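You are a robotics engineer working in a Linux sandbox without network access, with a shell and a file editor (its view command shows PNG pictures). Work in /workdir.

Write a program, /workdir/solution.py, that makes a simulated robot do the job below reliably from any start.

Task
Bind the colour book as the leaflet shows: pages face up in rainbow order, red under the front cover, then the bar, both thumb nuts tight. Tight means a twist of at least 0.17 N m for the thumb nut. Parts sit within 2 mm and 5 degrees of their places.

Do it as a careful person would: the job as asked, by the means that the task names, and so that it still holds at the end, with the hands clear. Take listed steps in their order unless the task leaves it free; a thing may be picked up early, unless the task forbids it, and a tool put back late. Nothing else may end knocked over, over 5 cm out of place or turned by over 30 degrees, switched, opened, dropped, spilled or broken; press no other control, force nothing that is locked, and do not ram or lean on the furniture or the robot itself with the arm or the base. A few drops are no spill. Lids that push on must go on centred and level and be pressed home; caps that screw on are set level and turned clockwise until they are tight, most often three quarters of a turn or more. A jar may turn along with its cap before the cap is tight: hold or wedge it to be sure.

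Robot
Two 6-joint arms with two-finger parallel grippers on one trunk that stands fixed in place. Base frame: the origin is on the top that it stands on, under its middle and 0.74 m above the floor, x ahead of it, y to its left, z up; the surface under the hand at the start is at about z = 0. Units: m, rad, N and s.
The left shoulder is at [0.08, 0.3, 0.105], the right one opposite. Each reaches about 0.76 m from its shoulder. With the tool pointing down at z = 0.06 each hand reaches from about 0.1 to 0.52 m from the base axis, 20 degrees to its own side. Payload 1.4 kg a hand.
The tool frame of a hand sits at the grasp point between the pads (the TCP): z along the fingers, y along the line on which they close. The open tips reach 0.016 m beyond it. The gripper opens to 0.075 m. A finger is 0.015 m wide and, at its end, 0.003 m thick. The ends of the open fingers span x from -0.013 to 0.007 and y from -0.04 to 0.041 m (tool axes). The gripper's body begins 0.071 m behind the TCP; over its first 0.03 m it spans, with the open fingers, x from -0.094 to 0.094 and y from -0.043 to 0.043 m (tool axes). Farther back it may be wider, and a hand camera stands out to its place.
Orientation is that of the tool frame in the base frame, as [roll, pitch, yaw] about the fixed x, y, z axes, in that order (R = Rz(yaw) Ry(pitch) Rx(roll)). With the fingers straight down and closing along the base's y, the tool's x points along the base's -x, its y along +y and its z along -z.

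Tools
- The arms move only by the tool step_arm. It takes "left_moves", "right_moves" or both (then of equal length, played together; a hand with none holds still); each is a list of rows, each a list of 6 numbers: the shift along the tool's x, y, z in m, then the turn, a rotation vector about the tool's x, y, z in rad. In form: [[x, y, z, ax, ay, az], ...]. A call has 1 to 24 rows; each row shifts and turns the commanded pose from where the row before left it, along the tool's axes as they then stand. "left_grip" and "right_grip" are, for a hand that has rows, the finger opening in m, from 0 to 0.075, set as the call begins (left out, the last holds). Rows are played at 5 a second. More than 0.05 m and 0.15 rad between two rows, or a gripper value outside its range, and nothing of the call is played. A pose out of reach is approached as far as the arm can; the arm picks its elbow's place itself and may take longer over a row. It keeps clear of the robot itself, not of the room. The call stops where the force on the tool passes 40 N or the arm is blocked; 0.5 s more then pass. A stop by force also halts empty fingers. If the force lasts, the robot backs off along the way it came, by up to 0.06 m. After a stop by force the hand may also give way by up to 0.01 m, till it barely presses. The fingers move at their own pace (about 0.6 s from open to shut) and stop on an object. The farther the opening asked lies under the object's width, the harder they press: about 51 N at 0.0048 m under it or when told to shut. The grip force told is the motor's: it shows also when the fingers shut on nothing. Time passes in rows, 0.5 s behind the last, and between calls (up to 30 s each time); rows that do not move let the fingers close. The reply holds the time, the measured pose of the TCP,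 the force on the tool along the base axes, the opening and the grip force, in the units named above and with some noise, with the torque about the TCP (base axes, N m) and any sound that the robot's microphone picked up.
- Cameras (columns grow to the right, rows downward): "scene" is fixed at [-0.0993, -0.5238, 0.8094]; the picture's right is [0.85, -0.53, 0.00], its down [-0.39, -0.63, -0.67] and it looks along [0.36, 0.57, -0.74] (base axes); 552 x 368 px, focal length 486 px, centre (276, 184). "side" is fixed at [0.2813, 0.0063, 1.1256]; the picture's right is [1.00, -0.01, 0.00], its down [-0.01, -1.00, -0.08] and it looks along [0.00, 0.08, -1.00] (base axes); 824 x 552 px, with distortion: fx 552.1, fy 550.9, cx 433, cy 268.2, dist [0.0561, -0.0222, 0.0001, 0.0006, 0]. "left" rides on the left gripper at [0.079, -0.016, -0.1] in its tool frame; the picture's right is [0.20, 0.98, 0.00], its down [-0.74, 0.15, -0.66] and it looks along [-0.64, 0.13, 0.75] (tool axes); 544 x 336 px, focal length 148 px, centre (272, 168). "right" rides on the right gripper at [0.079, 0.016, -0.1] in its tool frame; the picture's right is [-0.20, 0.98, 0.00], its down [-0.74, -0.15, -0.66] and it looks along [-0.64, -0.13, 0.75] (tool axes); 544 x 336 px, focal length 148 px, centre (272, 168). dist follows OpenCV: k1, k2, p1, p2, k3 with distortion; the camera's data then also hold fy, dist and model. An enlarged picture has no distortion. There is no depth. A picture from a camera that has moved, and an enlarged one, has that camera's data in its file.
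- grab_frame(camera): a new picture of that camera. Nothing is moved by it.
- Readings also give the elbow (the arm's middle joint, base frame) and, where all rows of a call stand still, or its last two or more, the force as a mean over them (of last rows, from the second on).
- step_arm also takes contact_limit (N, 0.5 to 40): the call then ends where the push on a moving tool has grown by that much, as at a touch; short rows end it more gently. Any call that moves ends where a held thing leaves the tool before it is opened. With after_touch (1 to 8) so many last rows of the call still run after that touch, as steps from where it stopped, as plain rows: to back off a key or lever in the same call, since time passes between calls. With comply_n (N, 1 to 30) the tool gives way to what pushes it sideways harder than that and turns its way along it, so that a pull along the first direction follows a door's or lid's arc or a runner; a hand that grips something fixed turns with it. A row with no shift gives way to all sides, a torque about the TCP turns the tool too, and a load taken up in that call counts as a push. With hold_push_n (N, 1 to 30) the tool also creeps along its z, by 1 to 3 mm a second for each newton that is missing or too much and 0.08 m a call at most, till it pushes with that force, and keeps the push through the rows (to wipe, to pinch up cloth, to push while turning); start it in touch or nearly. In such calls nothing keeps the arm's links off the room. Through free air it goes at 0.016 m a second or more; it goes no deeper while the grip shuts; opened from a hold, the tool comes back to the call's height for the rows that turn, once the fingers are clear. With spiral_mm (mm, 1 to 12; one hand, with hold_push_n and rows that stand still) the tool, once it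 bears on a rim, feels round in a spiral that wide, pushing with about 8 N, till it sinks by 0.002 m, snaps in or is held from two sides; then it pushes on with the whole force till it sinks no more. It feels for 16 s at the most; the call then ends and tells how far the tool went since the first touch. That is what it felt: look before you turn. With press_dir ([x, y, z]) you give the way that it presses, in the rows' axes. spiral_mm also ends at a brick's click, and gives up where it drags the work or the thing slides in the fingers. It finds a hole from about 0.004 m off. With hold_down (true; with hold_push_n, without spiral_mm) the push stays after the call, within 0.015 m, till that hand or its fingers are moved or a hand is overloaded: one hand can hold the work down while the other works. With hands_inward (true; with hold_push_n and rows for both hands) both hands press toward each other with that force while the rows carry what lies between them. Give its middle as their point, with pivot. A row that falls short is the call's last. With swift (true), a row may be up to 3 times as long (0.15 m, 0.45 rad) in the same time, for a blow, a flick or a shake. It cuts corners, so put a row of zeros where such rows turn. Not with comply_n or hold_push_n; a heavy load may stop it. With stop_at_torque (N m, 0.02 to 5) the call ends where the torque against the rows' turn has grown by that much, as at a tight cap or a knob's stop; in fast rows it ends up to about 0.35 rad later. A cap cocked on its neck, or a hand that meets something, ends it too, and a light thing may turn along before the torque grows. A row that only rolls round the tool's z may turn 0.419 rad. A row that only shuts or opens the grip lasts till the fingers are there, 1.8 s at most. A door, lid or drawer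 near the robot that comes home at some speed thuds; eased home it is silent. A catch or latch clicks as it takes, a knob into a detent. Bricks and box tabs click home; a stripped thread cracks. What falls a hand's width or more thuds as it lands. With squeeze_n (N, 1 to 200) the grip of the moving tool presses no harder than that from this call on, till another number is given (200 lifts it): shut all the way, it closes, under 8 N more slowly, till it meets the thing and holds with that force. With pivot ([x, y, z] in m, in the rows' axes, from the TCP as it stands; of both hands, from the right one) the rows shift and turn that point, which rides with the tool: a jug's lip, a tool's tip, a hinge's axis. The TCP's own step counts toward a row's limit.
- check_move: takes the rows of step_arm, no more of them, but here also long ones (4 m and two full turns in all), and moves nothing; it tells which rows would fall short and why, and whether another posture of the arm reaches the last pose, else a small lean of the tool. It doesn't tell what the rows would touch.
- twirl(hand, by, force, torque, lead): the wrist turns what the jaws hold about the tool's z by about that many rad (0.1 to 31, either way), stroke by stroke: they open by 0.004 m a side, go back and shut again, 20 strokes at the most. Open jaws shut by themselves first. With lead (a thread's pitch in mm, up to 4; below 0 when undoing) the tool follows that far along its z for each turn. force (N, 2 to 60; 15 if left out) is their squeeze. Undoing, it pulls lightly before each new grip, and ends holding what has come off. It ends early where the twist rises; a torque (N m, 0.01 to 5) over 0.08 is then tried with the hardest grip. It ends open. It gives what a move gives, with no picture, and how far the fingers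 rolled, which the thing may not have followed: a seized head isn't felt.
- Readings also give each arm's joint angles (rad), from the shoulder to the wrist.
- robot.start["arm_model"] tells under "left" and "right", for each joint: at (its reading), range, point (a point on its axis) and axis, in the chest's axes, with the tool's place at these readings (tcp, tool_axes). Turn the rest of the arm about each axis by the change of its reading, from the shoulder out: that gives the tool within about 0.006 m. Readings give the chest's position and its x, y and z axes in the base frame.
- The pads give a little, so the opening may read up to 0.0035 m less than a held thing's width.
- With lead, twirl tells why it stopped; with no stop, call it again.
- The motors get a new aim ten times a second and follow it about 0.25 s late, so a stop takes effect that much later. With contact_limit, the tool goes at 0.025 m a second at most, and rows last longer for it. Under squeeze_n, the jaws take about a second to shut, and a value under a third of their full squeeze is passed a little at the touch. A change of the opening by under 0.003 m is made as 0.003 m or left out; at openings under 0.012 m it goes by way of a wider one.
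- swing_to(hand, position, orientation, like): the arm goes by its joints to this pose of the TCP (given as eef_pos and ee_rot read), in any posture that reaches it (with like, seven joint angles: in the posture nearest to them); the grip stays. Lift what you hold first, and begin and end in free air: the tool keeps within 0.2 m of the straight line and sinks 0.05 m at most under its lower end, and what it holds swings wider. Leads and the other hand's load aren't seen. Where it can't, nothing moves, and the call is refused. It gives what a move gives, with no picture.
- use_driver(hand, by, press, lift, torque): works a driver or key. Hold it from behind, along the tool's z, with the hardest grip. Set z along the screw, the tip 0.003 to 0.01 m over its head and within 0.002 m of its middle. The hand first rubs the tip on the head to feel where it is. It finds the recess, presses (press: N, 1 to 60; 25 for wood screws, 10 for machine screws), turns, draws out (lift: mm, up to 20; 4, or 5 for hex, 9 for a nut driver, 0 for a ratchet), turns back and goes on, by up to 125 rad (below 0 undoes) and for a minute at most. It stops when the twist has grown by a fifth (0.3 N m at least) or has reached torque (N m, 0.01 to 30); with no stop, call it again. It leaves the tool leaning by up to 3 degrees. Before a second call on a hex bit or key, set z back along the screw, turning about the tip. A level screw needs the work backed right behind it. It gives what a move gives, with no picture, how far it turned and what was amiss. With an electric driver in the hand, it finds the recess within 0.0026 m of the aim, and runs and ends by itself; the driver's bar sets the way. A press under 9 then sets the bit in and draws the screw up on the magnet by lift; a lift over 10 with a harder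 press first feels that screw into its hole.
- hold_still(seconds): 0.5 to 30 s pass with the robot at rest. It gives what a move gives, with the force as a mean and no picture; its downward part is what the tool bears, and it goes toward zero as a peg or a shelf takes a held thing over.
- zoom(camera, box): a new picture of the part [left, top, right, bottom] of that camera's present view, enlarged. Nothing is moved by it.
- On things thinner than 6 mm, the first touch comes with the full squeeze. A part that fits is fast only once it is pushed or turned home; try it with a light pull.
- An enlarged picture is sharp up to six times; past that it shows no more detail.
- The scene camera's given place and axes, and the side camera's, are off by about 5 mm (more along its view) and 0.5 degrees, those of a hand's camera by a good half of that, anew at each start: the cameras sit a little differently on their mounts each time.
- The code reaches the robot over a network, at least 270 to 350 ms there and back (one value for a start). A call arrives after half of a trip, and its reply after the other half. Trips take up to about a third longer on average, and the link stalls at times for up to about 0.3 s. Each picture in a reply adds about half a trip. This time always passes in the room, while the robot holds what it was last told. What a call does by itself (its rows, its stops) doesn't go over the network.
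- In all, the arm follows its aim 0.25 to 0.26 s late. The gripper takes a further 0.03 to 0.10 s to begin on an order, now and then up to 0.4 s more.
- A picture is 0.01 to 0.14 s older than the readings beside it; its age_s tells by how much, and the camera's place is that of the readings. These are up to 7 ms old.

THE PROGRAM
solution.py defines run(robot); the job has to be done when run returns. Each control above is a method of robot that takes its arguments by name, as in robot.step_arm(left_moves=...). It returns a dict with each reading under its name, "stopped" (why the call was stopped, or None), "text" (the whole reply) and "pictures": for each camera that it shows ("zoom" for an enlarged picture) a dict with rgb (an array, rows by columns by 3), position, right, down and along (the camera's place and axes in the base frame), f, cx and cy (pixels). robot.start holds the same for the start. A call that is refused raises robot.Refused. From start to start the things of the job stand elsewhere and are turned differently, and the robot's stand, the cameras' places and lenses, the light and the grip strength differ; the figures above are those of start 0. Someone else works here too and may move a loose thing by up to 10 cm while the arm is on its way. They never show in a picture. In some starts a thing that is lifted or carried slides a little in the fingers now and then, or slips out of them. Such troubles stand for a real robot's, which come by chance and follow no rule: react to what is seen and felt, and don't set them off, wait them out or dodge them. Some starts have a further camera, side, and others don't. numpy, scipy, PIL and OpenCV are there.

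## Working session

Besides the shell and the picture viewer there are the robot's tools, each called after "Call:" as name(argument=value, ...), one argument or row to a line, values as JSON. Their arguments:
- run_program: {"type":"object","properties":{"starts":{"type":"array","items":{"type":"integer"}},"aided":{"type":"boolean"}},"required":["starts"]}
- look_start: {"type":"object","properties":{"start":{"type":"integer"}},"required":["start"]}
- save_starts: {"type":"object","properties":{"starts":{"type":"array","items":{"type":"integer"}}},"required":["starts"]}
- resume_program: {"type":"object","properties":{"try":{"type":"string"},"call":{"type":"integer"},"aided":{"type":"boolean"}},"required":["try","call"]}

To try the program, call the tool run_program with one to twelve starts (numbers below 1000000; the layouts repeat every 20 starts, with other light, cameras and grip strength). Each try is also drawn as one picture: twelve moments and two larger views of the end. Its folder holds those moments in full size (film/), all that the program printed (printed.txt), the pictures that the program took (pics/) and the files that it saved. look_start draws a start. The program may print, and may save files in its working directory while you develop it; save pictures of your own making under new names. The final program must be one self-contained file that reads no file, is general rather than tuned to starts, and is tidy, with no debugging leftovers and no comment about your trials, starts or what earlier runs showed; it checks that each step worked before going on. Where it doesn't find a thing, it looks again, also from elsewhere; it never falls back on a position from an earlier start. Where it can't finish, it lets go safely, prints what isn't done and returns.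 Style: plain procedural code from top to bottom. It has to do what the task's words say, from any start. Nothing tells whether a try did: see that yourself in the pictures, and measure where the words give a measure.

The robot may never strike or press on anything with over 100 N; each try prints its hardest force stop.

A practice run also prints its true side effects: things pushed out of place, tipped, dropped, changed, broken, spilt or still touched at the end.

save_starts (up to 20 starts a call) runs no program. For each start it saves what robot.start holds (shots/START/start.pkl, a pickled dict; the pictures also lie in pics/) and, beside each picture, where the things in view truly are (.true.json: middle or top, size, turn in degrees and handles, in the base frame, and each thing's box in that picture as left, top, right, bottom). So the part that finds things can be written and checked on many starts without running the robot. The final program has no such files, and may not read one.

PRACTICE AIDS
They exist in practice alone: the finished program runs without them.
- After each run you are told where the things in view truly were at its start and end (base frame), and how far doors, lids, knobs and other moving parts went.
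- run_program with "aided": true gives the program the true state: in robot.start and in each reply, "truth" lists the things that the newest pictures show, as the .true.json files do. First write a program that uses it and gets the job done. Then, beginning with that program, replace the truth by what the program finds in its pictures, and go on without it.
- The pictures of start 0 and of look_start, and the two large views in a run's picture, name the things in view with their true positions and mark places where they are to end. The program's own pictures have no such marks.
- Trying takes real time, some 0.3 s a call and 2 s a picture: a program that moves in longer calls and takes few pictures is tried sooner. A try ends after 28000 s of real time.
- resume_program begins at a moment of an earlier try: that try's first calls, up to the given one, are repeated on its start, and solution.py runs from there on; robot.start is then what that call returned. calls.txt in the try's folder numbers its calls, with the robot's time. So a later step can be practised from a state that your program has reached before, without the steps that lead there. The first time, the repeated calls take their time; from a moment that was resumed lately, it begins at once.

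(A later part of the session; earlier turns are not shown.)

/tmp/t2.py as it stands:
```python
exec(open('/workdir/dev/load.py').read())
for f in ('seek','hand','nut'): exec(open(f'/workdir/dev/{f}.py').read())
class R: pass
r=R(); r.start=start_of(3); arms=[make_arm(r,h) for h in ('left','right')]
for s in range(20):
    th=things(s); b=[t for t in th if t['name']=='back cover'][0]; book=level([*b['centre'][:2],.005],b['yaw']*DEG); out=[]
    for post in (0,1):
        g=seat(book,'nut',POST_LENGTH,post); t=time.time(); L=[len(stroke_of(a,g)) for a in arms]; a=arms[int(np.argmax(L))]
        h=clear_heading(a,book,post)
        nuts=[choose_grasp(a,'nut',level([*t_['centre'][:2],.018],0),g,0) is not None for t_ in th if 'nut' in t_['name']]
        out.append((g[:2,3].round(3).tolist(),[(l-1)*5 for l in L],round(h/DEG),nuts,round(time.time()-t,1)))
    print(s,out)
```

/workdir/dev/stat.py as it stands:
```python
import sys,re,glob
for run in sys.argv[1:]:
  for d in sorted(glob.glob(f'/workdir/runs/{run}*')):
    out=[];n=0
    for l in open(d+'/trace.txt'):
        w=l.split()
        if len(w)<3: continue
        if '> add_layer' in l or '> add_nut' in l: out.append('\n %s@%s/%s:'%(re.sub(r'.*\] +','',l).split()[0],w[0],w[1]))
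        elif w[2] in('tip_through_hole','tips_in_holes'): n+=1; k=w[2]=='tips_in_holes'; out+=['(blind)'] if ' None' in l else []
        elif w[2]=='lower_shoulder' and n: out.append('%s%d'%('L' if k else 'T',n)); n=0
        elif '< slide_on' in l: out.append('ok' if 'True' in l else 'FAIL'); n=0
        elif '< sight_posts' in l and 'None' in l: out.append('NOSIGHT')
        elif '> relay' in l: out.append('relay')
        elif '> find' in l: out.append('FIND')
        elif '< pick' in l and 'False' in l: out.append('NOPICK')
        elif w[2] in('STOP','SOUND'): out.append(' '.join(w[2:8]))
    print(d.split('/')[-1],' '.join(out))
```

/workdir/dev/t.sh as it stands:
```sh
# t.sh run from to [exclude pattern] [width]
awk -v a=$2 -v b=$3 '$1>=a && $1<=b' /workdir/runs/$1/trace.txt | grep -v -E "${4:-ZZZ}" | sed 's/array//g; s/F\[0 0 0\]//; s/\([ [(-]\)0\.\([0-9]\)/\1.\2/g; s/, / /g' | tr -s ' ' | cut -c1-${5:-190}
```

Call:
run_program(
  starts=[100,101,102,109,110,112,113,114,116,119],
)

```text
start 100: the program ran to its end; ended at 2085 s after 1142 calls; force stops 0; side effects: none; picture: runs/054_start100/film.png
truly, at the start (base frame, m): back cover middle [0.335, 0.102, 0.024], turned -90.0 degrees; pink page middle [0.381, 0.325, 0.016], turned 2.0 degrees; purple page middle [0.39, -0.311, 0.016], turned 0.0 degrees; blue page middle [0.39, -0.059, 0.016], turned 0.0 degrees; green page middle [0.376, 0.493, 0.016], turned 2.0 degrees; yellow page middle [0.383, 0.241, 0.016], turned 2.0 degrees; orange page middle [0.39, -0.227, 0.016], turned 0.0 degrees; red page middle [0.378, 0.409, 0.016], turned 2.0 degrees; front cover middle [0.39, -0.143, 0.016], turned 0.0 degrees; binding bar middle [0.256, 0.313, 0.01], turned -88.0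 degrees; thumb nut middle [0.249, -0.084, 0.012], turned 60.0 degrees; thumb nut middle [0.265, -0.145, 0.012], turned 180.0 degrees; left page board middle [0.34, 0.366, 0.007], turned -88.0 degrees; right page board middle [0.35, -0.185, 0.007], turned -90.0 degrees; colour book leaflet middle [0.599, 0.067, 0.133], turned -88.0 degrees; washing basket middle [0.608, 0.48, 0.03], turned -90.0 degrees
truly, at the end (base frame, m): back cover middle [0.323, 0.107, 0.024], turned -90.0 degrees; pink page middle [0.323, 0.107, 0.006], turned -90.0 degrees; purple page middle [0.323, 0.107, 0.009], turned -90.0 degrees; blue page middle [0.323, 0.107, 0.012], turned -90.0 degrees; green page middle [0.323, 0.107, 0.015], turned -90.0 degrees; yellow page middle [0.323, 0.107, 0.018], turned -90.0 degrees; orange page middle [0.323, 0.108, 0.021], turned -90.0 degrees; red page middle [0.323, 0.108, 0.024], turned -90.0 degrees; front cover middle [0.323, 0.108, 0.028], turned -90.0 degrees; binding bar middle [0.341, 0.108, 0.033], turned 90.0 degrees; thumb nut middle [0.341, 0.059, 0.043], turned 159.0 degrees; thumb nut middle [0.341, 0.155, 0.043], turned -5.0 degrees; left page board middle [0.34, 0.366, 0.007], turned -88.0 degrees; right page board middle [0.35, -0.185, 0.007], turned -90.0 degrees; blue t-shirt middle [0.611, 0.489, 0.036], its own corners (two of the hem, then the upper outer ends) [[0.532, 0.485, 0.005], [0.604, 0.493, 0.005], [0.66, 0.391, 0.005], [0.556, 0.566, 0.005]], the middle of its top edge [0.695, 0.467, 0.009], 21% lying open; washing basket middle [0.608, 0.48, 0.03], turned -90.0 degrees
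The book is bound.

start 101: the program ran to its end; ended at 2063 s after 1168 calls; force stops 0; side effects: none; picture: runs/054_start101/film.png
truly, at the start (base frame, m): back cover middle [0.35, 0.19, 0.024], turned -90.0 degrees; pink page middle [0.356, 0.425, 0.016], turned -6.0 degrees; purple page middle [0.39, -0.211, 0.016], turned 0.0 degrees; blue page middle [0.39, 0.041, 0.016], turned 0.0 degrees; green page middle [0.374, 0.592, 0.016], turned -6.0 degrees; yellow page middle [0.347, 0.341, 0.016], turned -6.0 degrees; orange page middle [0.39, -0.127, 0.016], turned 0.0 degrees; red page middle [0.365, 0.509, 0.016], turned -6.0 degrees; front cover middle [0.39, -0.043, 0.016], turned 0.0 degrees; binding bar middle [0.231, 0.43, 0.01], turned -96.0 degrees; thumb nut middle [0.265, 0.025, 0.012], turned 180.0 degrees; thumb nut middle [0.265, -0.045, 0.012], turned 180.0 degrees; left page board middle [0.321, 0.471, 0.007], turned -96.0 degrees; right page board middle [0.35, -0.085, 0.007], turned -90.0 degrees; colour book leaflet middle [0.598, 0.099, 0.133], turned -91.0 degrees; washing basket middle [0.608, 0.58, 0.03], turned -90.0 degrees
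truly, at the end (base frame, m): back cover middle [0.332, 0.193, 0.024], turned -89.0 degrees; pink page middle [0.332, 0.192, 0.006], turned -89.0 degrees; purple page middle [0.332, 0.192, 0.009], turned -89.0 degrees; blue page middle [0.332, 0.192, 0.012], turned -89.0 degrees; green page middle [0.332, 0.193, 0.015], turned -89.0 degrees; yellow page middle [0.332, 0.193, 0.018], turned -89.0 degrees; orange page middle [0.332, 0.193, 0.021], turned -89.0 degrees; red page middle [0.332, 0.193, 0.024], turned -89.0 degrees; front cover middle [0.332, 0.193, 0.028], turned -89.0 degrees; binding bar middle [0.35, 0.193, 0.033], turned 91.0 degrees; thumb nut middle [0.35, 0.241, 0.043], turned -23.0 degrees; thumb nut middle [0.351, 0.145, 0.043], turned 122.0 degrees; left page board middle [0.321, 0.471, 0.007], turned -96.0 degrees; right page board middle [0.35, -0.085, 0.007], turned -90.0 degrees; washing basket middle [0.608, 0.58, 0.03], turned -90.0 degrees; blue t-shirt middle [0.611, 0.589, 0.036], its own corners (two of the hem, then the upper outer ends) [[0.532, 0.585, 0.005], [0.604, 0.593, 0.005], [0.66, 0.491, 0.005], [0.556, 0.666, 0.005]], the middle of its top edge [0.695, 0.567, 0.009], 21% lying open
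The book is bound.

start 102: the program ran to its end; ended at 2149 s after 1211 calls; force stops 0; side effects: none; picture: runs/054_start102/film.png
truly, at the start (base frame, m): back cover middle [0.338, -0.015, 0.024], turned -84.0 degrees; pink page middle [0.361, 0.226, 0.016], turned -2.0 degrees; purple page middle [0.39, -0.411, 0.016], turned 0.0 degrees; blue page middle [0.39, -0.159, 0.016], turned 0.0 degrees; green page middle [0.366, 0.394, 0.016], turned -2.0 degrees; yellow page middle [0.359, 0.142, 0.016], turned -2.0 degrees; orange page middle [0.39, -0.327, 0.016], turned 0.0 degrees; red page middle [0.364, 0.31, 0.016], turned -2.0 degrees; front cover middle [0.39, -0.243, 0.016], turned 0.0 degrees; binding bar middle [0.236, 0.222, 0.01], turned -92.0 degrees; thumb nut middle [0.265, -0.175, 0.012], turned 180.0 degrees; thumb nut middle [0.265, -0.245, 0.012], turned 180.0 degrees; right page board middle [0.35, -0.285, 0.007], turned -90.0 degrees; left page board middle [0.322, 0.269, 0.007], turned -92.0 degrees; blue t-shirt middle [0.611, 0.389, 0.036], its own corners (two of the hem, then the upper outer ends) [[0.532, 0.385, 0.005], [0.604, 0.393, 0.005], [0.66, 0.291, 0.005], [0.556, 0.466, 0.005]], the middle of its top edge [0.695, 0.367, 0.009], 21% lying open; washing basket middle [0.608, 0.38, 0.03], turned -90.0 degrees
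truly, at the end (base frame, m): back cover middle [0.322, -0.003, 0.024], turned -84.0 degrees; pink page middle [0.321, -0.003, 0.006], turned -84.0 degrees; purple page middle [0.321, -0.003, 0.009], turned -84.0 degrees; blue page middle [0.321, -0.003, 0.012], turned -84.0 degrees; green page middle [0.321, -0.003, 0.015], turned -84.0 degrees; yellow page middle [0.321, -0.003, 0.018], turned -84.0 degrees; orange page middle [0.321, -0.003, 0.021], turned -84.0 degrees; red page middle [0.321, -0.003, 0.024], turned -84.0 degrees; front cover middle [0.321, -0.003, 0.028], turned -84.0 degrees; binding bar middle [0.339, -0.001, 0.033], turned -84.0 degrees; thumb nut middle [0.344, -0.049, 0.043], turned -13.0 degrees; thumb nut middle [0.335, 0.047, 0.043], turned 109.0 degrees; right page board middle [0.35, -0.285, 0.007], turned -90.0 degrees; left page board middle [0.322, 0.269, 0.007], turned -92.0 degrees; blue t-shirt middle [0.611, 0.389, 0.036], its own corners (two of the hem, then the upper outer ends) [[0.532, 0.385, 0.005], [0.604, 0.393, 0.005], [0.66, 0.291, 0.005], [0.556, 0.466, 0.005]], the middle of its top edge [0.695, 0.367, 0.009], 21% lying open; washing basket middle [0.608, 0.38, 0.03], turned -90.0 degrees
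The book is bound.

start 109: the program ran to its end; ended at 2112 s after 1164 calls; force stops 0; side effects: none; picture: runs/054_start109/film.png
truly, at the start (base frame, m): back cover middle [0.344, 0.106, 0.024], turned -90.0 degrees; pink page middle [0.39, 0.323, 0.016], turned 0.0 degrees; purple page middle [0.39, -0.311, 0.016], turned 0.0 degrees; blue page middle [0.39, -0.059, 0.016], turned 0.0 degrees; green page middle [0.39, 0.491, 0.016], turned 0.0 degrees; yellow page middle [0.39, 0.239, 0.016], turned 0.0 degrees; orange page middle [0.39, -0.227, 0.016], turned 0.0 degrees; red page middle [0.39, 0.407, 0.016], turned 0.0 degrees; front cover middle [0.39, -0.143, 0.016], turned 0.0 degrees; binding bar middle [0.265, 0.315, 0.01], turned -90.0 degrees; thumb nut middle [0.261, -0.088, 0.012], turned -43.0 degrees; thumb nut middle [0.265, -0.145, 0.012], turned 180.0 degrees; left page board middle [0.35, 0.365, 0.007], turned -90.0 degrees; right page board middle [0.35, -0.185, 0.007], turned -90.0 degrees; washing basket middle [0.608, 0.48, 0.03], turned -90.0 degrees; blue t-shirt middle [0.611, 0.489, 0.036], its own corners (two of the hem, then the upper outer ends) [[0.532, 0.485, 0.005], [0.604, 0.493, 0.005], [0.66, 0.391, 0.005], [0.556, 0.566, 0.005]], the middle of its top edge [0.695, 0.467, 0.009], 21% lying open
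truly, at the end (base frame, m): back cover middle [0.334, 0.115, 0.024], turned -92.0 degrees; pink page middle [0.334, 0.115, 0.006], turned -92.0 degrees; purple page middle [0.334, 0.115, 0.009], turned -92.0 degrees; blue page middle [0.334, 0.115, 0.012], turned -92.0 degrees; green page middle [0.334, 0.115, 0.015], turned -92.0 degrees; yellow page middle [0.334, 0.115, 0.018], turned -92.0 degrees; orange page middle [0.334, 0.115, 0.021], turned -92.0 degrees; red page middle [0.334, 0.115, 0.024], turned -92.0 degrees; front cover middle [0.333, 0.115, 0.028], turned -92.0 degrees; binding bar middle [0.351, 0.115, 0.033], turned 88.0 degrees; thumb nut middle [0.35, 0.066, 0.043], turned 50.0 degrees; thumb nut middle [0.353, 0.162, 0.043], turned 166.0 degrees; left page board middle [0.35, 0.365, 0.007], turned -90.0 degrees; right page board middle [0.35, -0.185, 0.007], turned -90.0 degrees; blue t-shirt middle [0.611, 0.489, 0.036], its own corners (two of the hem, then the upper outer ends) [[0.532, 0.485, 0.005], [0.604, 0.493, 0.005], [0.66, 0.391, 0.005], [0.556, 0.566, 0.005]], the middle of its top edge [0.695, 0.467, 0.009], 21% lying open; washing basket middle [0.608, 0.48, 0.03], turned -90.0 degrees
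The book is bound.

start 110: the program ran to its end; ended at 2179 s after 1141 calls; force stops 0; side effects: none; picture: runs/054_start110/film.png
truly, at the start (base frame, m): back cover middle [0.335, 0.079, 0.024], turned -89.0 degrees; pink page middle [0.372, 0.323, 0.016], turned 7.0 degrees; purple page middle [0.39, -0.311, 0.016], turned 0.0 degrees; blue page middle [0.39, -0.059, 0.016], turned 0.0 degrees; green page middle [0.351, 0.49, 0.016], turned 7.0 degrees; yellow page middle [0.382, 0.24, 0.016], turned 7.0 degrees; orange page middle [0.39, -0.227, 0.016], turned 0.0 degrees; red page middle [0.361, 0.407, 0.016], turned 7.0 degrees; front cover middle [0.39, -0.143, 0.016], turned 0.0 degrees; binding bar middle [0.248, 0.3, 0.01], turned -83.0 degrees; thumb nut middle [0.265, -0.075, 0.012], turned 180.0 degrees; thumb nut middle [0.265, -0.145, 0.012], turned 180.0 degrees; left page board middle [0.327, 0.36, 0.007], turned -83.0 degrees; right page board middle [0.35, -0.185, 0.007], turned -90.0 degrees; washing basket middle [0.608, 0.48, 0.03], turned -90.0 degrees; blue t-shirt middle [0.611, 0.489, 0.036], its own corners (two of the hem, then the upper outer ends) [[0.532, 0.485, 0.005], [0.604, 0.493, 0.005], [0.66, 0.391, 0.005], [0.556, 0.566, 0.005]], the middle of its top edge [0.695, 0.467, 0.009], 21% lying open
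truly, at the end (base frame, m): back cover middle [0.308, 0.088, 0.024], turned -89.0 degrees; pink page middle [0.308, 0.087, 0.006], turned -89.0 degrees; purple page middle [0.308, 0.087, 0.009], turned -89.0 degrees; blue page middle [0.308, 0.087, 0.012], turned -89.0 degrees; green page middle [0.308, 0.087, 0.015], turned -89.0 degrees; yellow page middle [0.308, 0.087, 0.018], turned -89.0 degrees; orange page middle [0.308, 0.088, 0.021], turned -89.0 degrees; red page middle [0.308, 0.088, 0.024], turned -89.0 degrees; front cover middle [0.308, 0.088, 0.028], turned -89.0 degrees; binding bar middle [0.326, 0.088, 0.033], turned -89.0 degrees; thumb nut middle [0.327, 0.04, 0.043], turned 131.0 degrees; thumb nut middle [0.326, 0.136, 0.043], turned -152.0 degrees; left page board middle [0.327, 0.36, 0.007], turned -83.0 degrees; right page board middle [0.35, -0.185, 0.007], turned -90.0 degrees; blue t-shirt middle [0.611, 0.489, 0.036], its own corners (two of the hem, then the upper outer ends) [[0.532, 0.485, 0.005], [0.604, 0.493, 0.005], [0.66, 0.391, 0.005], [0.556, 0.566, 0.005]], the middle of its top edge [0.695, 0.467, 0.009], 21% lying open; washing basket middle [0.608, 0.48, 0.03], turned -90.0 degrees
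The book is bound.

start 112: the program ran to its end; ended at 2126 s after 1200 calls; force stops 0; side effects: none; picture: runs/054_start112/film.png
truly, at the start (base frame, m): back cover middle [0.341, 0.099, 0.024], turned -87.0 degrees; pink page middle [0.387, 0.326, 0.016], turned 1.0 degrees; purple page middle [0.39, -0.311, 0.016], turned 0.0 degrees; blue page middle [0.39, -0.059, 0.016], turned 0.0 degrees; green page middle [0.385, 0.494, 0.016], turned 1.0 degrees; yellow page middle [0.387, 0.242, 0.016], turned 1.0 degrees; orange page middle [0.39, -0.227, 0.016], turned 0.0 degrees; red page middle [0.386, 0.41, 0.016], turned 1.0 degrees; front cover middle [0.39, -0.143, 0.016], turned 0.0 degrees; binding bar middle [0.262, 0.317, 0.01], turned -89.0 degrees; thumb nut middle [0.279, -0.071, 0.012], turned -9.0 degrees; thumb nut middle [0.265, -0.145, 0.012], turned 180.0 degrees; left page board middle [0.346, 0.368, 0.007], turned -89.0 degrees; right page board middle [0.35, -0.185, 0.007], turned -90.0 degrees; colour book leaflet middle [0.611, 0.101, 0.133], turned -91.0 degrees; washing basket middle [0.608, 0.48, 0.03], turned -90.0 degrees
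truly, at the end (base frame, m): back cover middle [0.313, 0.107, 0.024], turned -88.0 degrees; pink page middle [0.313, 0.107, 0.006], turned -88.0 degrees; purple page middle [0.312, 0.107, 0.009], turned -88.0 degrees; blue page middle [0.313, 0.107, 0.012], turned -88.0 degrees; green page middle [0.313, 0.107, 0.015], turned -88.0 degrees; yellow page middle [0.313, 0.107, 0.018], turned -88.0 degrees; orange page middle [0.313, 0.107, 0.021], turned -88.0 degrees; red page middle [0.313, 0.107, 0.024], turned -88.0 degrees; front cover middle [0.313, 0.107, 0.028], turned -88.0 degrees; binding bar middle [0.33, 0.108, 0.033], turned 92.0 degrees; thumb nut middle [0.329, 0.155, 0.043], turned 122.0 degrees; thumb nut middle [0.332, 0.059, 0.043], turned 100.0 degrees; left page board middle [0.346, 0.368, 0.007], turned -89.0 degrees; right page board middle [0.35, -0.185, 0.007], turned -90.0 degrees; blue t-shirt middle [0.611, 0.489, 0.036], its own corners (two of the hem, then the upper outer ends) [[0.532, 0.485, 0.005], [0.604, 0.493, 0.005], [0.66, 0.391, 0.005], [0.556, 0.566, 0.005]], the middle of its top edge [0.695, 0.467, 0.009], 21% lying open; washing basket middle [0.608, 0.48, 0.03], turned -90.0 degrees
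The book is bound.

start 113: the program ran to its end; ended at 2143 s after 1195 calls; force stops 0; side effects: none; picture: runs/054_start113/film.png
truly, at the start (base frame, m): back cover middle [0.338, 0.097, 0.024], turned -82.0 degrees; pink page middle [0.341, 0.324, 0.016], turned -3.0 degrees; purple page middle [0.39, -0.311, 0.016], turned 0.0 degrees; blue page middle [0.39, -0.059, 0.016], turned 0.0 degrees; green page middle [0.349, 0.492, 0.016], turned -3.0 degrees; yellow page middle [0.337, 0.24, 0.016], turned -3.0 degrees; orange page middle [0.39, -0.227, 0.016], turned 0.0 degrees; red page middle [0.345, 0.408, 0.016], turned -3.0 degrees; front cover middle [0.39, -0.143, 0.016], turned 0.0 degrees; binding bar middle [0.216, 0.321, 0.01], turned -93.0 degrees; thumb nut middle [0.265, -0.075, 0.012], turned 180.0 degrees; thumb nut middle [0.265, -0.145, 0.012], turned 180.0 degrees; left page board middle [0.303, 0.368, 0.007], turned -93.0 degrees; right page board middle [0.35, -0.185, 0.007], turned -90.0 degrees; colour book leaflet middle [0.6, 0.1, 0.133], turned -87.0 degrees; washing basket middle [0.608, 0.48, 0.03], turned -90.0 degrees
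truly, at the end (base frame, m): back cover middle [0.32, 0.108, 0.024], turned -77.0 degrees; pink page middle [0.32, 0.108, 0.006], turned -77.0 degrees; purple page middle [0.319, 0.108, 0.009], turned -77.0 degrees; blue page middle [0.319, 0.108, 0.012], turned -77.0 degrees; green page middle [0.319, 0.108, 0.015], turned -77.0 degrees; yellow page middle [0.319, 0.109, 0.018], turned -77.0 degrees; orange page middle [0.319, 0.109, 0.021], turned -77.0 degrees; red page middle [0.319, 0.109, 0.024], turned -77.0 degrees; front cover middle [0.319, 0.109, 0.028], turned -77.0 degrees; binding bar middle [0.336, 0.113, 0.033], turned 103.0 degrees; thumb nut middle [0.348, 0.066, 0.043], turned 138.0 degrees; thumb nut middle [0.326, 0.159, 0.043], turned 42.0 degrees; left page board middle [0.303, 0.368, 0.007], turned -93.0 degrees; right page board middle [0.35, -0.185, 0.007], turned -90.0 degrees; blue t-shirt middle [0.611, 0.489, 0.036], its own corners (two of the hem, then the upper outer ends) [[0.532, 0.485, 0.005], [0.604, 0.493, 0.005], [0.66, 0.391, 0.005], [0.556, 0.566, 0.005]], the middle of its top edge [0.695, 0.467, 0.009], 21% lying open; washing basket middle [0.608, 0.48, 0.03], turned -90.0 degrees
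The book is bound.

start 114: the program ran to its end; ended at 2172 s after 1252 calls; force stops 0; side effects: none; picture: runs/054_start114/film.png
truly, at the start (base frame, m): back cover middle [0.346, -0.002, 0.024], turned -88.0 degrees; pink page middle [0.363, 0.226, 0.016], turned -3.0 degrees; purple page middle [0.39, -0.411, 0.016], turned 0.0 degrees; blue page middle [0.39, -0.159, 0.016], turned 0.0 degrees; green page middle [0.371, 0.394, 0.016], turned -3.0 degrees; yellow page middle [0.36, 0.142, 0.016], turned -3.0 degrees; orange page middle [0.39, -0.327, 0.016], turned 0.0 degrees; red page middle [0.367, 0.31, 0.016], turned -3.0 degrees; front cover middle [0.39, -0.243, 0.016], turned 0.0 degrees; binding bar middle [0.223, 0.218, 0.01], turned 80.0 degrees; thumb nut middle [0.265, -0.175, 0.012], turned 180.0 degrees; thumb nut middle [0.265, -0.245, 0.012], turned 180.0 degrees; right page board middle [0.35, -0.285, 0.007], turned -90.0 degrees; left page board middle [0.325, 0.27, 0.007], turned -93.0 degrees; blue t-shirt middle [0.611, 0.389, 0.036], its own corners (two of the hem, then the upper outer ends) [[0.532, 0.385, 0.005], [0.604, 0.393, 0.005], [0.66, 0.291, 0.005], [0.556, 0.466, 0.005]], the middle of its top edge [0.695, 0.367, 0.009], 21% lying open; washing basket middle [0.608, 0.38, 0.03], turned -90.0 degrees
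truly, at the end (base frame, m): back cover middle [0.327, 0.001, 0.024], turned -84.0 degrees; pink page middle [0.328, 0.001, 0.006], turned -84.0 degrees; purple page middle [0.327, 0.001, 0.009], turned -84.0 degrees; blue page middle [0.327, 0.001, 0.012], turned -84.0 degrees; green page middle [0.327, 0.001, 0.015], turned -85.0 degrees; yellow page middle [0.327, 0.001, 0.018], turned -84.0 degrees; orange page middle [0.327, 0.001, 0.021], turned -84.0 degrees; red page middle [0.327, 0.001, 0.024], turned -84.0 degrees; front cover middle [0.327, 0.001, 0.028], turned -84.0 degrees; binding bar middle [0.345, 0.003, 0.033], turned 96.0 degrees; thumb nut middle [0.35, -0.045, 0.043], turned -15.0 degrees; thumb nut middle [0.341, 0.05, 0.043], turned -51.0 degrees; right page board middle [0.35, -0.285, 0.007], turned -90.0 degrees; left page board middle [0.325, 0.27, 0.007], turned -93.0 degrees; blue t-shirt middle [0.611, 0.389, 0.036], its own corners (two of the hem, then the upper outer ends) [[0.532, 0.385, 0.005], [0.604, 0.393, 0.005], [0.66, 0.291, 0.005], [0.556, 0.466, 0.005]], the middle of its top edge [0.695, 0.367, 0.009], 21% lying open; washing basket middle [0.608, 0.38, 0.03], turned -90.0 degrees
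The book is bound.

start 116: the program ran to its end; ended at 2109 s after 1194 calls; force stops 0; side effects: none; picture: runs/054_start116/film.png
truly, at the start (base frame, m): back cover middle [0.342, 0.086, 0.024], turned -89.0 degrees; pink page middle [0.382, 0.322, 0.016], turned -4.0 degrees; purple page middle [0.39, -0.311, 0.016], turned 0.0 degrees; blue page middle [0.39, -0.059, 0.016], turned 0.0 degrees; green page middle [0.394, 0.49, 0.016], turned -4.0 degrees; yellow page middle [0.375, 0.238, 0.016], turned -4.0 degrees; orange page middle [0.39, -0.227, 0.016], turned 0.0 degrees; red page middle [0.388, 0.406, 0.016], turned -4.0 degrees; front cover middle [0.39, -0.143, 0.016], turned 0.0 degrees; binding bar middle [0.256, 0.324, 0.01], turned -94.0 degrees; thumb nut middle [0.265, -0.075, 0.012], turned 180.0 degrees; thumb nut middle [0.265, -0.145, 0.012], turned 180.0 degrees; left page board middle [0.345, 0.367, 0.007], turned -94.0 degrees; right page board middle [0.35, -0.185, 0.007], turned -90.0 degrees; colour book leaflet middle [0.61, 0.081, 0.133], turned -88.0 degrees; washing basket middle [0.608, 0.48, 0.03], turned -90.0 degrees
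truly, at the end (base frame, m): back cover middle [0.308, 0.09, 0.024], turned -88.0 degrees; pink page middle [0.308, 0.09, 0.006], turned -88.0 degrees; purple page middle [0.308, 0.09, 0.009], turned -88.0 degrees; blue page middle [0.307, 0.09, 0.012], turned -88.0 degrees; green page middle [0.308, 0.09, 0.015], turned -88.0 degrees; yellow page middle [0.308, 0.09, 0.018], turned -88.0 degrees; orange page middle [0.308, 0.09, 0.021], turned -88.0 degrees; red page middle [0.307, 0.091, 0.024], turned -88.0 degrees; front cover middle [0.307, 0.091, 0.028], turned -88.0 degrees; binding bar middle [0.325, 0.091, 0.033], turned 92.0 degrees; thumb nut middle [0.327, 0.043, 0.043], turned 133.0 degrees; thumb nut middle [0.324, 0.139, 0.043], turned -4.0 degrees; left page board middle [0.345, 0.367, 0.007], turned -94.0 degrees; right page board middle [0.35, -0.185, 0.007], turned -90.0 degrees; blue t-shirt middle [0.611, 0.489, 0.036], its own corners (two of the hem, then the upper outer ends) [[0.532, 0.485, 0.005], [0.604, 0.493, 0.005], [0.66, 0.391, 0.005], [0.556, 0.566, 0.005]], the middle of its top edge [0.695, 0.467, 0.009], 21% lying open; washing basket middle [0.608, 0.48, 0.03], turned -90.0 degrees
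The book is bound.

start 119: the program ran to its end; ended at 2193 s after 1270 calls; force stops 0; side effects: none; picture: runs/054_start119/film.png
truly, at the start (base frame, m): back cover middle [0.344, -0.015, 0.024], turned -92.0 degrees; pink page middle [0.35, 0.221, 0.016], turned 2.0 degrees; purple page middle [0.39, -0.411, 0.016], turned 0.0 degrees; blue page middle [0.39, -0.159, 0.016], turned 0.0 degrees; green page middle [0.344, 0.389, 0.016], turned 2.0 degrees; yellow page middle [0.354, 0.137, 0.016], turned 2.0 degrees; orange page middle [0.39, -0.327, 0.016], turned 0.0 degrees; red page middle [0.347, 0.305, 0.016], turned 2.0 degrees; front cover middle [0.39, -0.243, 0.016], turned 0.0 degrees; binding bar middle [0.226, 0.208, 0.01], turned -88.0 degrees; thumb nut middle [0.265, -0.175, 0.012], turned 180.0 degrees; thumb nut middle [0.265, -0.245, 0.012], turned 180.0 degrees; right page board middle [0.35, -0.285, 0.007], turned -90.0 degrees; left page board middle [0.309, 0.261, 0.007], turned -88.0 degrees; blue t-shirt middle [0.611, 0.389, 0.036], its own corners (two of the hem, then the upper outer ends) [[0.532, 0.385, 0.005], [0.604, 0.393, 0.005], [0.66, 0.291, 0.005], [0.556, 0.466, 0.005]], the middle of its top edge [0.695, 0.367, 0.009], 21% lying open; washing basket middle [0.608, 0.38, 0.03], turned -90.0 degrees
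truly, at the end (base frame, m): back cover middle [0.32, -0.012, 0.024], turned -89.0 degrees; pink page middle [0.32, -0.012, 0.006], turned -89.0 degrees; purple page middle [0.32, -0.012, 0.009], turned -89.0 degrees; blue page middle [0.32, -0.011, 0.012], turned -89.0 degrees; green page middle [0.32, -0.011, 0.015], turned -89.0 degrees; yellow page middle [0.32, -0.012, 0.018], turned -89.0 degrees; orange page middle [0.32, -0.011, 0.021], turned -89.0 degrees; red page middle [0.32, -0.011, 0.024], turned -89.0 degrees; front cover middle [0.32, -0.011, 0.028], turned -89.0 degrees; binding bar middle [0.338, -0.011, 0.033], turned -89.0 degrees; thumb nut middle [0.339, -0.059, 0.043], turned -14.0 degrees; thumb nut middle [0.337, 0.037, 0.043], turned -50.0 degrees; right page board middle [0.35, -0.285, 0.007], turned -90.0 degrees; left page board middle [0.309, 0.261, 0.007], turned -88.0 degrees; blue t-shirt middle [0.611, 0.389, 0.036], its own corners (two of the hem, then the upper outer ends) [[0.532, 0.385, 0.005], [0.604, 0.393, 0.005], [0.66, 0.291, 0.005], [0.556, 0.466, 0.005]], the middle of its top edge [0.695, 0.367, 0.009], 21% lying open; washing basket middle [0.608, 0.38, 0.03], turned -90.0 degrees
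The book is bound.
```

```bash
cd /workdir; ls runs/054_start100; python3 dev/t2.py 054; python3 dev/stat.py 054 | tr -d '\n' | sed 's/054_start/\n/g' | sed -E 's/@[0-9]+\/[0-9]+//g'; echo; python3 - <<'E'
import glob,json,os
for d in sorted(glob.glob('/workdir/shots/*'),key=lambda d:int(os.path.basename(d))):
    s=int(os.path.basename(d)); 
    if s>=20: continue
    for f in glob.glob(d+'/pics/*.true.json'):
        t=[t for t in json.load(open(f))['things'] if t['name']=='back cover']
        if t: print(s,t[0]['centre'],t[0].get('yaw'),end=' | '); break
E
```

```text
calls.txt
film
film.png
pics
printed.txt
solution.py
states.pkl
trace.txt
views0.pkl
views1.pkl
start100 
  T: sh2 hold [0.17|0.15 relNone z7.2 past75] [0.21|0.18 relNone z6.8 past150] [0.20|0.29 relNone z7. past225] [0.00|0.50 relNone z7.2 past230] 
  T: sh2 hold [0.15|0.12 relNone z6.4 past75] [0.18|0.16 relNone z6.6 past150] [0.21|0.55 relNone z6.6 past212] sh2
start101 
  T: sh2 hold [0.19|0.21 relNone z9.3 past75] [0.20|0.22 relNone z9.4 past150] [0.23|0.48 relNone z9.7 past195] 
  T: sh2 hold [0.15|0.15 relNone z8.4 past75] [0.20|0.22 relNone z8.5 past150] [0.22|0.54 relNone z8.5 past206] sh2
start102 
  T: sh2 hold [0.22|0.19 relNone z4.6 past75] [0.26|0.16 relNone z4.6 past150] [0.31|0.57 relNone z4.6 past206] 
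  T: sh2 hold [0.14|0.18 relNone z6.1 past75] [0.16|0.17 relNone z5.9 past150] [0.23|0.43 relNone z5.8 past211] sh2
start109 
  T: sh2 hold [0.19|0.13 relNone z8.6 past75] [0.27|0.13 relNone z8.7 past150] [0.22|0.52 relNone z8.7 past205] 
  T: sh2 hold [0.14|0.14 relNone z9.8 past75] [0.17|0.17 relNone z9.8 past150] [0.18|0.40 relNone z9.7 past213] sh2
start110 
  T: sh2 hold [0.20|0.18 relNone z9.4 past75] [0.22|0.20 relNone z9.7 past149] [0.36|0.67 relNone z9.8 past209] 
  T: sh2 hold [0.19|0.17 relNone z9.5 past75] [0.19|0.19 relNone z9.7 past150] [0.28|0.44 relNone z9.7 past224] sh2
start112 
  T: sh2 hold [0.17|0.17 relNone z10.7 past75] [0.21|0.19 relNone z10.8 past150] [0.21|0.48 relNone z10.7 past204] 
  T: sh2 hold [0.15|0.15 relNone z9.8 past75] [0.20|0.18 relNone z9.9 past150] [0.21|0.43 relNone z9.7 past212] sh2
start113 
  T: sh2 hold [0.16|0.19 relNone z8.1 past75] [0.19|0.16 relNone z8.1 past150] [0.28|0.52 relNone z8.2 past211] 
  T: sh2 hold [0.16|0.13 relNone z7.3 past75] [0.19|0.13 relNone z7.4 past150] [0.22|0.26 relNone z7.3 past225] [0.00|0.42 relNone z7.1 past230] sh2
start114 
  T: sh2 hold [0.20|0.15 relNone z4.6 past75] [0.21|0.15 relNone z4.7 past150] [0.28|0.60 relNone z4.8 past204] 
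  T: sh2 hold [0.17|0.16 relNone z6.1 past75] [0.18|0.13 relNone z6.1 past150] [0.21|0.25 relNone z6. past225] [0.00|0.80 relNone z6. past230] sh2
start116 
  T: sh2 hold [0.18|0.22 relNone z7.9 past75] [0.23|0.16 relNone z7.8 past150] [0.27|0.50 relNone z7.8 past224] 
  T: sh2 hold [0.17|0.13 relNone z8.2 past75] [0.20|0.23 relNone z8.2 past149] [0.31|0.45 relNone z8.2 past222] sh2
start119 
  T: sh2 hold [0.20|0.16 relNone z4.7 past75] [0.19|0.17 relNone z4.7 past150] [0.39|0.50 relNone z4.7 past199] 
  T: sh2 hold [0.13|0.13 relNone z5.8 past75] [0.17|0.17 relNone z6. past150] [0.20|0.14 relNone z5.8 past224] [0.22|0.49 relNone z5.8 past239] sh2

100  pink: T3 L5 ok  purple: relay T6 L3 ok  blue: relay T4 L4 ok  green: T3 L4 ok  yellow: T9 L4 ok  orange: relay T2 L4 ok  red: T4 L3 ok  front: relay T7 L6 ok  bar: T8 L4 ok  0: relay  1:
101  pink: T1 L5 ok  purple: relay T8 L7 ok  blue: T4 L4 ok  green: FIND T8 L5 ok  yellow: T13 L5 L10 ok  orange: relay T1 L12 ok  red: T3 L12 ok  front: relay T10 L4 ok  bar: T6 L4 ok  0:  1:
102  pink: T9 L5 ok  purple: relay T5 L7 ok  blue: relay T5 L5 ok  green: T4 L5 ok  yellow: T7 L12 ok  orange: relay T5 L10 ok  red: relay NOPICK FIND T11 L4 ok  front: relay T3 L6 ok  bar: T6 L6 ok  0: relay  1:
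109  pink: T5 L5 ok  purple: relay T7 L8 ok  blue: relay T4 L4 ok  green: T5 L4 L2 ok  yellow: T6 L9 ok  orange: relay T4 L2 ok  red: T13 L3 ok  front: relay T3 L14 ok  bar: T8 L5 ok  0: relay  1:
110  pink: T7 L3 L7 ok  purple: relay T4 L4 ok  blue: relay T4 L2 ok  green: T11 L3 ok  yellow: T6 L4 ok  orange: relay T4 L3 ok  red: T6 L5 ok  front: relay T5 L2 ok  bar: T4 L5 ok  0: relay  1:
112  pink: T12 L3 ok  purple: relay T3 L5 ok  blue: relay T8 L4 ok  green: T6 L9 ok  yellow: T14 L8 ok  orange: relay T4 L5 ok  red: T8 L3 ok  front: relay T5 L6 ok  bar: T9 L3 ok  0:  1: relay
113  pink: T12 L4 ok  purple: relay T3 L7 ok  blue: relay T8 L3 L4 ok  green: T1 L7 ok  yellow: T14 L3 ok  orange: relay T11 L4 ok  red: T1 L4 ok  front: relay T9 L4 ok  bar: T5 L7 ok  0: relay  1: STOP step_arm stopped in row 6 NOPICK
114  pink: T5 L6 ok  purple: relay NOPICK FIND T5 L5 ok  blue: relay T7 L6 ok  green: T3 L6 ok  yellow: T7 L10 ok  orange: relay NOPICK FIND relay T2 L12 ok  red: T4 L14 ok  front: relay T6 L7 ok  bar: T8 L4 L5 ok  0: relay  1:
116  pink: T8 L3 ok  purple: relay T5 L3 ok  blue: relay T10 L3 ok  green: T5 L3 ok  yellow: T8 L6 ok  orange: relay NOPICK FIND T14 L4 ok  red: T3 L3 ok  front: relay T11 L4 ok  bar: T5 L6 ok  0: relay  1:
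119  pink: T7 L7 ok  purple: relay T6 L7 ok  blue: relay T4 L6 ok  green: T1 L5 L4 L10 ok  yellow: T10 L9 L6 ok  orange: relay T6 L9 ok  red: T7 L6 ok  front: relay T9 L4 ok  bar: T8 L7 L2 ok  0: relay  1:
0 [0.335, 0.102, 0.024] -90.0 | 1 [0.35, 0.19, 0.024] -90.0 | 2 [0.338, -0.015, 0.024] -84.0 | 3 [0.337, 0.001, 0.024] -90.0 | 4 [0.342, -0.018, 0.024] -88.0 | 5 [0.347, -0.005, 0.024] -90.0 | 6 [0.35, -0.01, 0.024] -90.0 | 7 [0.335, 0.079, 0.024] -85.0 | 8 [0.348, 0.075, 0.024] -92.0 | 9 [0.344, 0.106, 0.024] -90.0 | 10 [0.335, 0.079, 0.024] -89.0 | 11 [0.294, 0.207, 0.024] -91.0 | 12 [0.341, 0.099, 0.024] -87.0 | 13 [0.338, 0.097, 0.024] -82.0 | 14 [0.346, -0.002, 0.024] -88.0 | 15 [0.342, 0.103, 0.024] -95.0 | 16 [0.342, 0.086, 0.024] -89.0 | 17 [0.292, 0.024, 0.024] -86.0 | 18 [0.336, 0.078, 0.024] -94.0 | 19 [0.344, -0.015, 0.024] -92.0 | 
```

View /workdir/runs/054_start116/film.png

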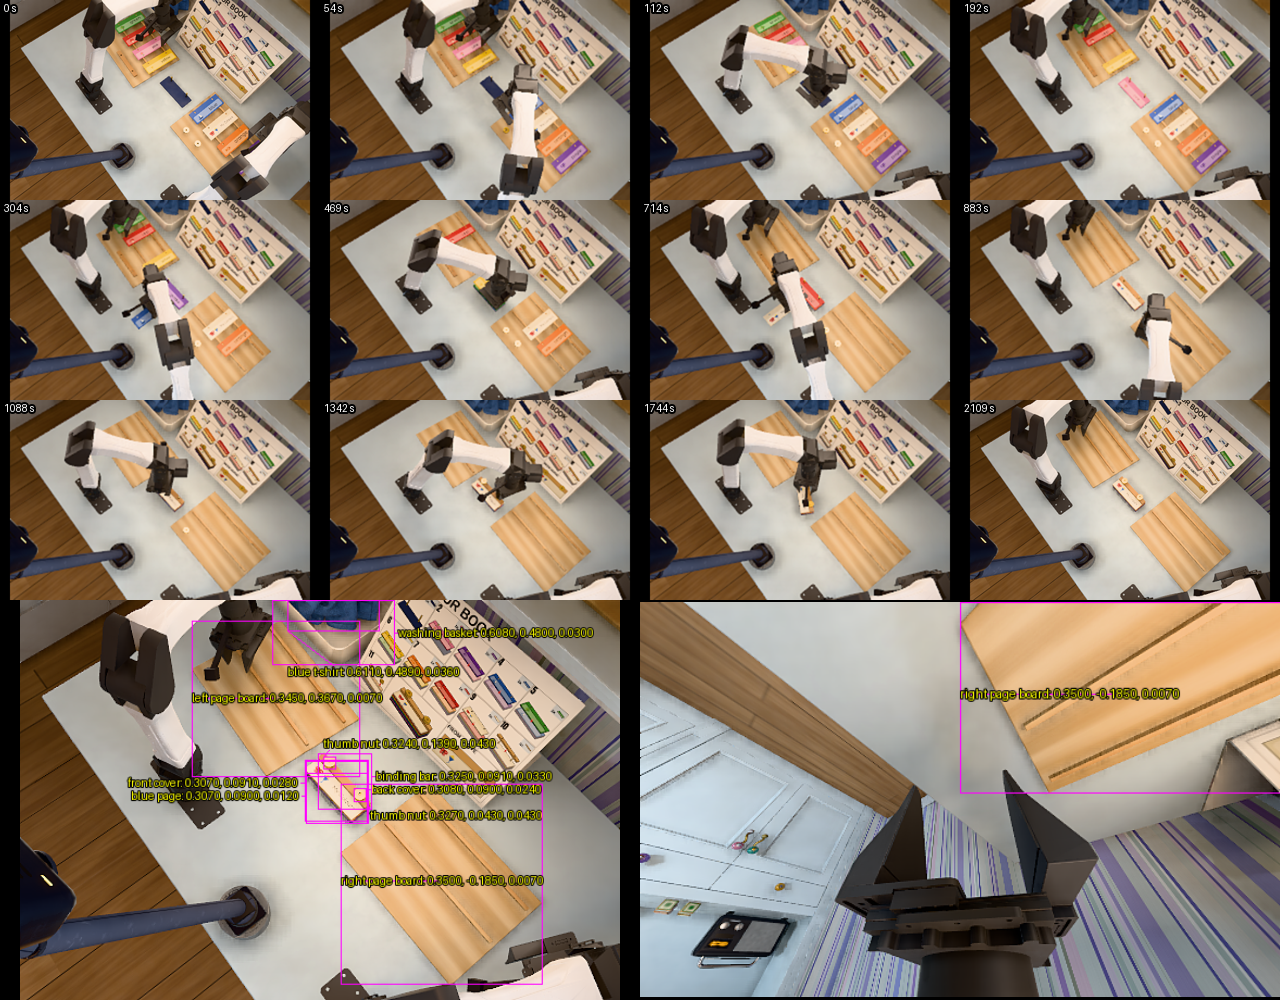

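```bash
cd /workdir; grep -n "STOP" runs/054_start113/trace.txt | cut -c1-300; n=$(grep STOP runs/054_start113/trace.txt | head -1 | awk '{print $1}'); sh dev/t.sh 054_start113 $((n-8)) $((n+10)) "measure_posts" 170; grep -E "^ *($((n-1))|$n|$((n+1)))\b" runs/054_start113/calls.txt | cut -c1-400; grep book_by_bar runs/053_start82/trace.txt | tail -1; grep book_by_bar runs/053_start92/trace.txt | grep -v None | tail -1
```

```text
1400: 792  1336     STOP step_arm stopped in row 6 (left hand): the held thing left the tool; the commanded pose is now the measured one
 784 1318 travel L (320.1 163.1 80.0 y-147.8 t180.0) = True [-.7 .5 -1.1 2.3 1.2 -1. ]
 785 1318 measure v785 bar (331.8 116.6 38.5 y-75.8 t0.0) [ 4.5 4.5 1.6 4.5 4.5 60. ] = fit[bar (331.2 116.7 38.1 y-76.2 t0.1) s[.8 .98 .98 .99] h0.22 hs0.73 c(28 .54 .99
 785 1318 book_by_bar = (313.7 112.4 5.1 y-76.2 t0.0) 
 786 1318 measure v786 nut (319.7 163.3 53.1 y-76.2 t0.0) [ 1. 1. 2. 10. 10. 0.] = fit[nut (320.6 163.5 49.2 y-81.3 t0.5) s[.96 .99] h0.15 hs0.89 c(44 .98 .31)] 
 786 1318 inspect_nut = [(320.6 163.5 49.2 y-81.3 t0.0) -.0009] 
 786 1318 < run_down = True 
 786 1318 < add_nut = True 
 786 1318 STATE ('add_nut' 1)
 786 1318 > add_nut [L R] 1
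 786 1318 > fetch [L R] second nut L (342.7 70.1 60.5 y-76.2 t0.0)
 786 1318 > pick L second nut (.0 .0 7.7 y-.0 t180.0)
 788 1327 travel L (267.3 -75.3 60.7 y13.1 t180.0) = True [-.6 -1.5 2.6 -1.4 -2.9 -.3]
 789 1327 measure_fallen v789 [267.3 -75.3 13.5] = fit[nut (267.2 -74.5 18.9 y-12.7 t0.4) s[.97 .98] h0.12 hs0.55 c(46 .93 .40)] 
 790 1331 move L (267.2 -74.5 26.6 y13.0 t180.0) = True (([ .1 .4 .3 -1.1 -3.9 -1.2]) ([ 1. -1. 3.1]))
 792 1336 STOP step_arm stopped in row 6 (left hand): the held thing left the tool; the commanded pose is now the measured one
 792 1336 move L (267.8 -74.0 80.0 y12.9 t179.8) = False (([-.3 0. -3.1 5.2 .8 -0. ]) ([-.1 .1 .4]))
 792 1336 check_load L = None None
 792 1336 > set_back L (267.2 -74.5 18.9 y13.0 t0.0)
 794 1338 set_aim L = None 
 794 1338 < set_back = None 
 794 1338 < pick = False 
 794 1338 > pick L second nut (.0 .0 7.7 y-.0 t180.0)
 795 1341 travel L (267.2 -74.5 61.6 y13.0 t180.0) = True [ .2 1. -.1 2.7 .2 .7]
 796 1341 measure_fallen v796 [267.2 -74.5 14.4] = fit[nut (270.8 -79.6 19.1 y6.3 t0.4) s[.97 .98] h0.12 hs0.75 c(44 .92 .46)] 
 797 1345 move L (270.8 -79.6 26.8 y6.3 t180.0) = True (([-1.2 -0. .4 -.3 -1.3 -4.3]) ([-.3 -2.2 3.6]))
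 799 1349 move L (269.6 -79.7 80.0 y6.1 t179.9) = True (([-.2 -.9 -2.5 3. 3.8 -.1]) ([-.6 1.4 -4.4]))
 800 1350 set_aim L = None 
 801 1350 measure v801 nut (.0 .0 7.7 y-.0 t180.0) [ 3. 3. 2. 30. 30. 30.] = fit[nut (-1.0 -.1 8.0 y2.3 t179.4) s[.98 .98] h0.87 hs0.99 c(48 .94 .29)] 
 801 1350 check_load L = v801 (1.0 -.1 -8.0 y177.7 t0.6) w22.8 z [57.2] 
 801 1350 < pick = True 
 801 1350 < fetch = True 
 801 1350 > set_on L 1
791 1333.3 s step_arm
792 1335.6 s step_arm
793 1337.5 s step_arm
1204  2112      book_by_bar  = (303.8 7.4 6.0 y-130.1 t0.0) 
1111  2045      book_by_bar  = (288.2 111.6 6.4 y-118.7 t0.0) 
```

```bash
cd /workdir; grep -h -i -E "crack" runs/*/trace.txt | head -3 | cut -c1-250; echo ---; grep -H TEXT runs/054_*/trace.txt | cut -c1-220 | head -12; echo ---; grep -E "turn_nut|tightening_stroke|clear_of_bar" runs/054_start114/trace.txt | tail -14 | cut -c1-170; echo; grep -h "turn_nut" runs/0[345]*/trace.txt | grep -o "raw [0-9.]*" | sort -k2 -n | tail -8 | tr '\n' ' '
```

```text
---
---
1198  2062      turn_nut  = 0.0300 to 41 raw 0.14 w23.6 (304.8 53.1 55.4 y143.9 t179.7)  H[250.3 -46.8   6.1]
1199  2063      turn_nut  = 0.0800 to 46 raw 0.19 w23.6 (304.8 53.2 55.3 y139.0 t179.7)  H[250.3 -46.8   6.1]
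1200  2065      turn_nut  = 0.1000 to 51 raw 0.21 w23.6 (304.8 53.2 55.3 y134.4 t179.7)  H[250.3 -46.8   6.1]
1201  2067      turn_nut  = 0.0100 to 55 raw 0.12 w23.6 (304.9 53.3 55.4 y130.5 t179.7)  H[250.3 -46.8   6.1]
1202  2069      turn_nut  = 0.0300 to 60 raw 0.14 w23.6 (305.0 53.4 55.7 y125.4 t179.7)  H[250.2 -46.6   6. ]
1203  2071      turn_nut  = 0.0900 to 65 raw 0.20 w23.2 (305.1 53.3 55.7 y120.2 t179.7)  H[250.2 -46.6   6. ]
1204  2072      turn_nut  = 0.0700 to 69 raw 0.18 w23.2 (305.1 53.4 55.7 y116.1 t179.8)  H[250.2 -46.6   6. ]
1205  2074      turn_nut  = 0.0500 to 74 raw 0.16 w23.2 (305.1 53.4 55.4 y111.5 t179.7)  H[250.2 -46.6   6. ]
1206  2076      turn_nut  = 0.1400 to 75 raw 0.25 w23.2 (305.1 53.1 55.3 y110.8 t179.8)  H[250.2 -46.6   6. ]
1206  2076      tightening_stroke  = False past 225
1217  2094      clear_of_bar  = True 
1220  2098      turn_nut  = 0.6900 to 5 raw 0.80 w22.6 (306.6 53.2 55.1 y-176.1 t179.0)  H[250.  -46.2   6. ]
1221  2098      clear_of_bar  = True 
1221  2098      tightening_stroke  = True past 230

raw 0.77 raw 0.78 raw 0.79 raw 0.80 raw 0.81 raw 0.82 raw 0.82 raw 0.86 
```

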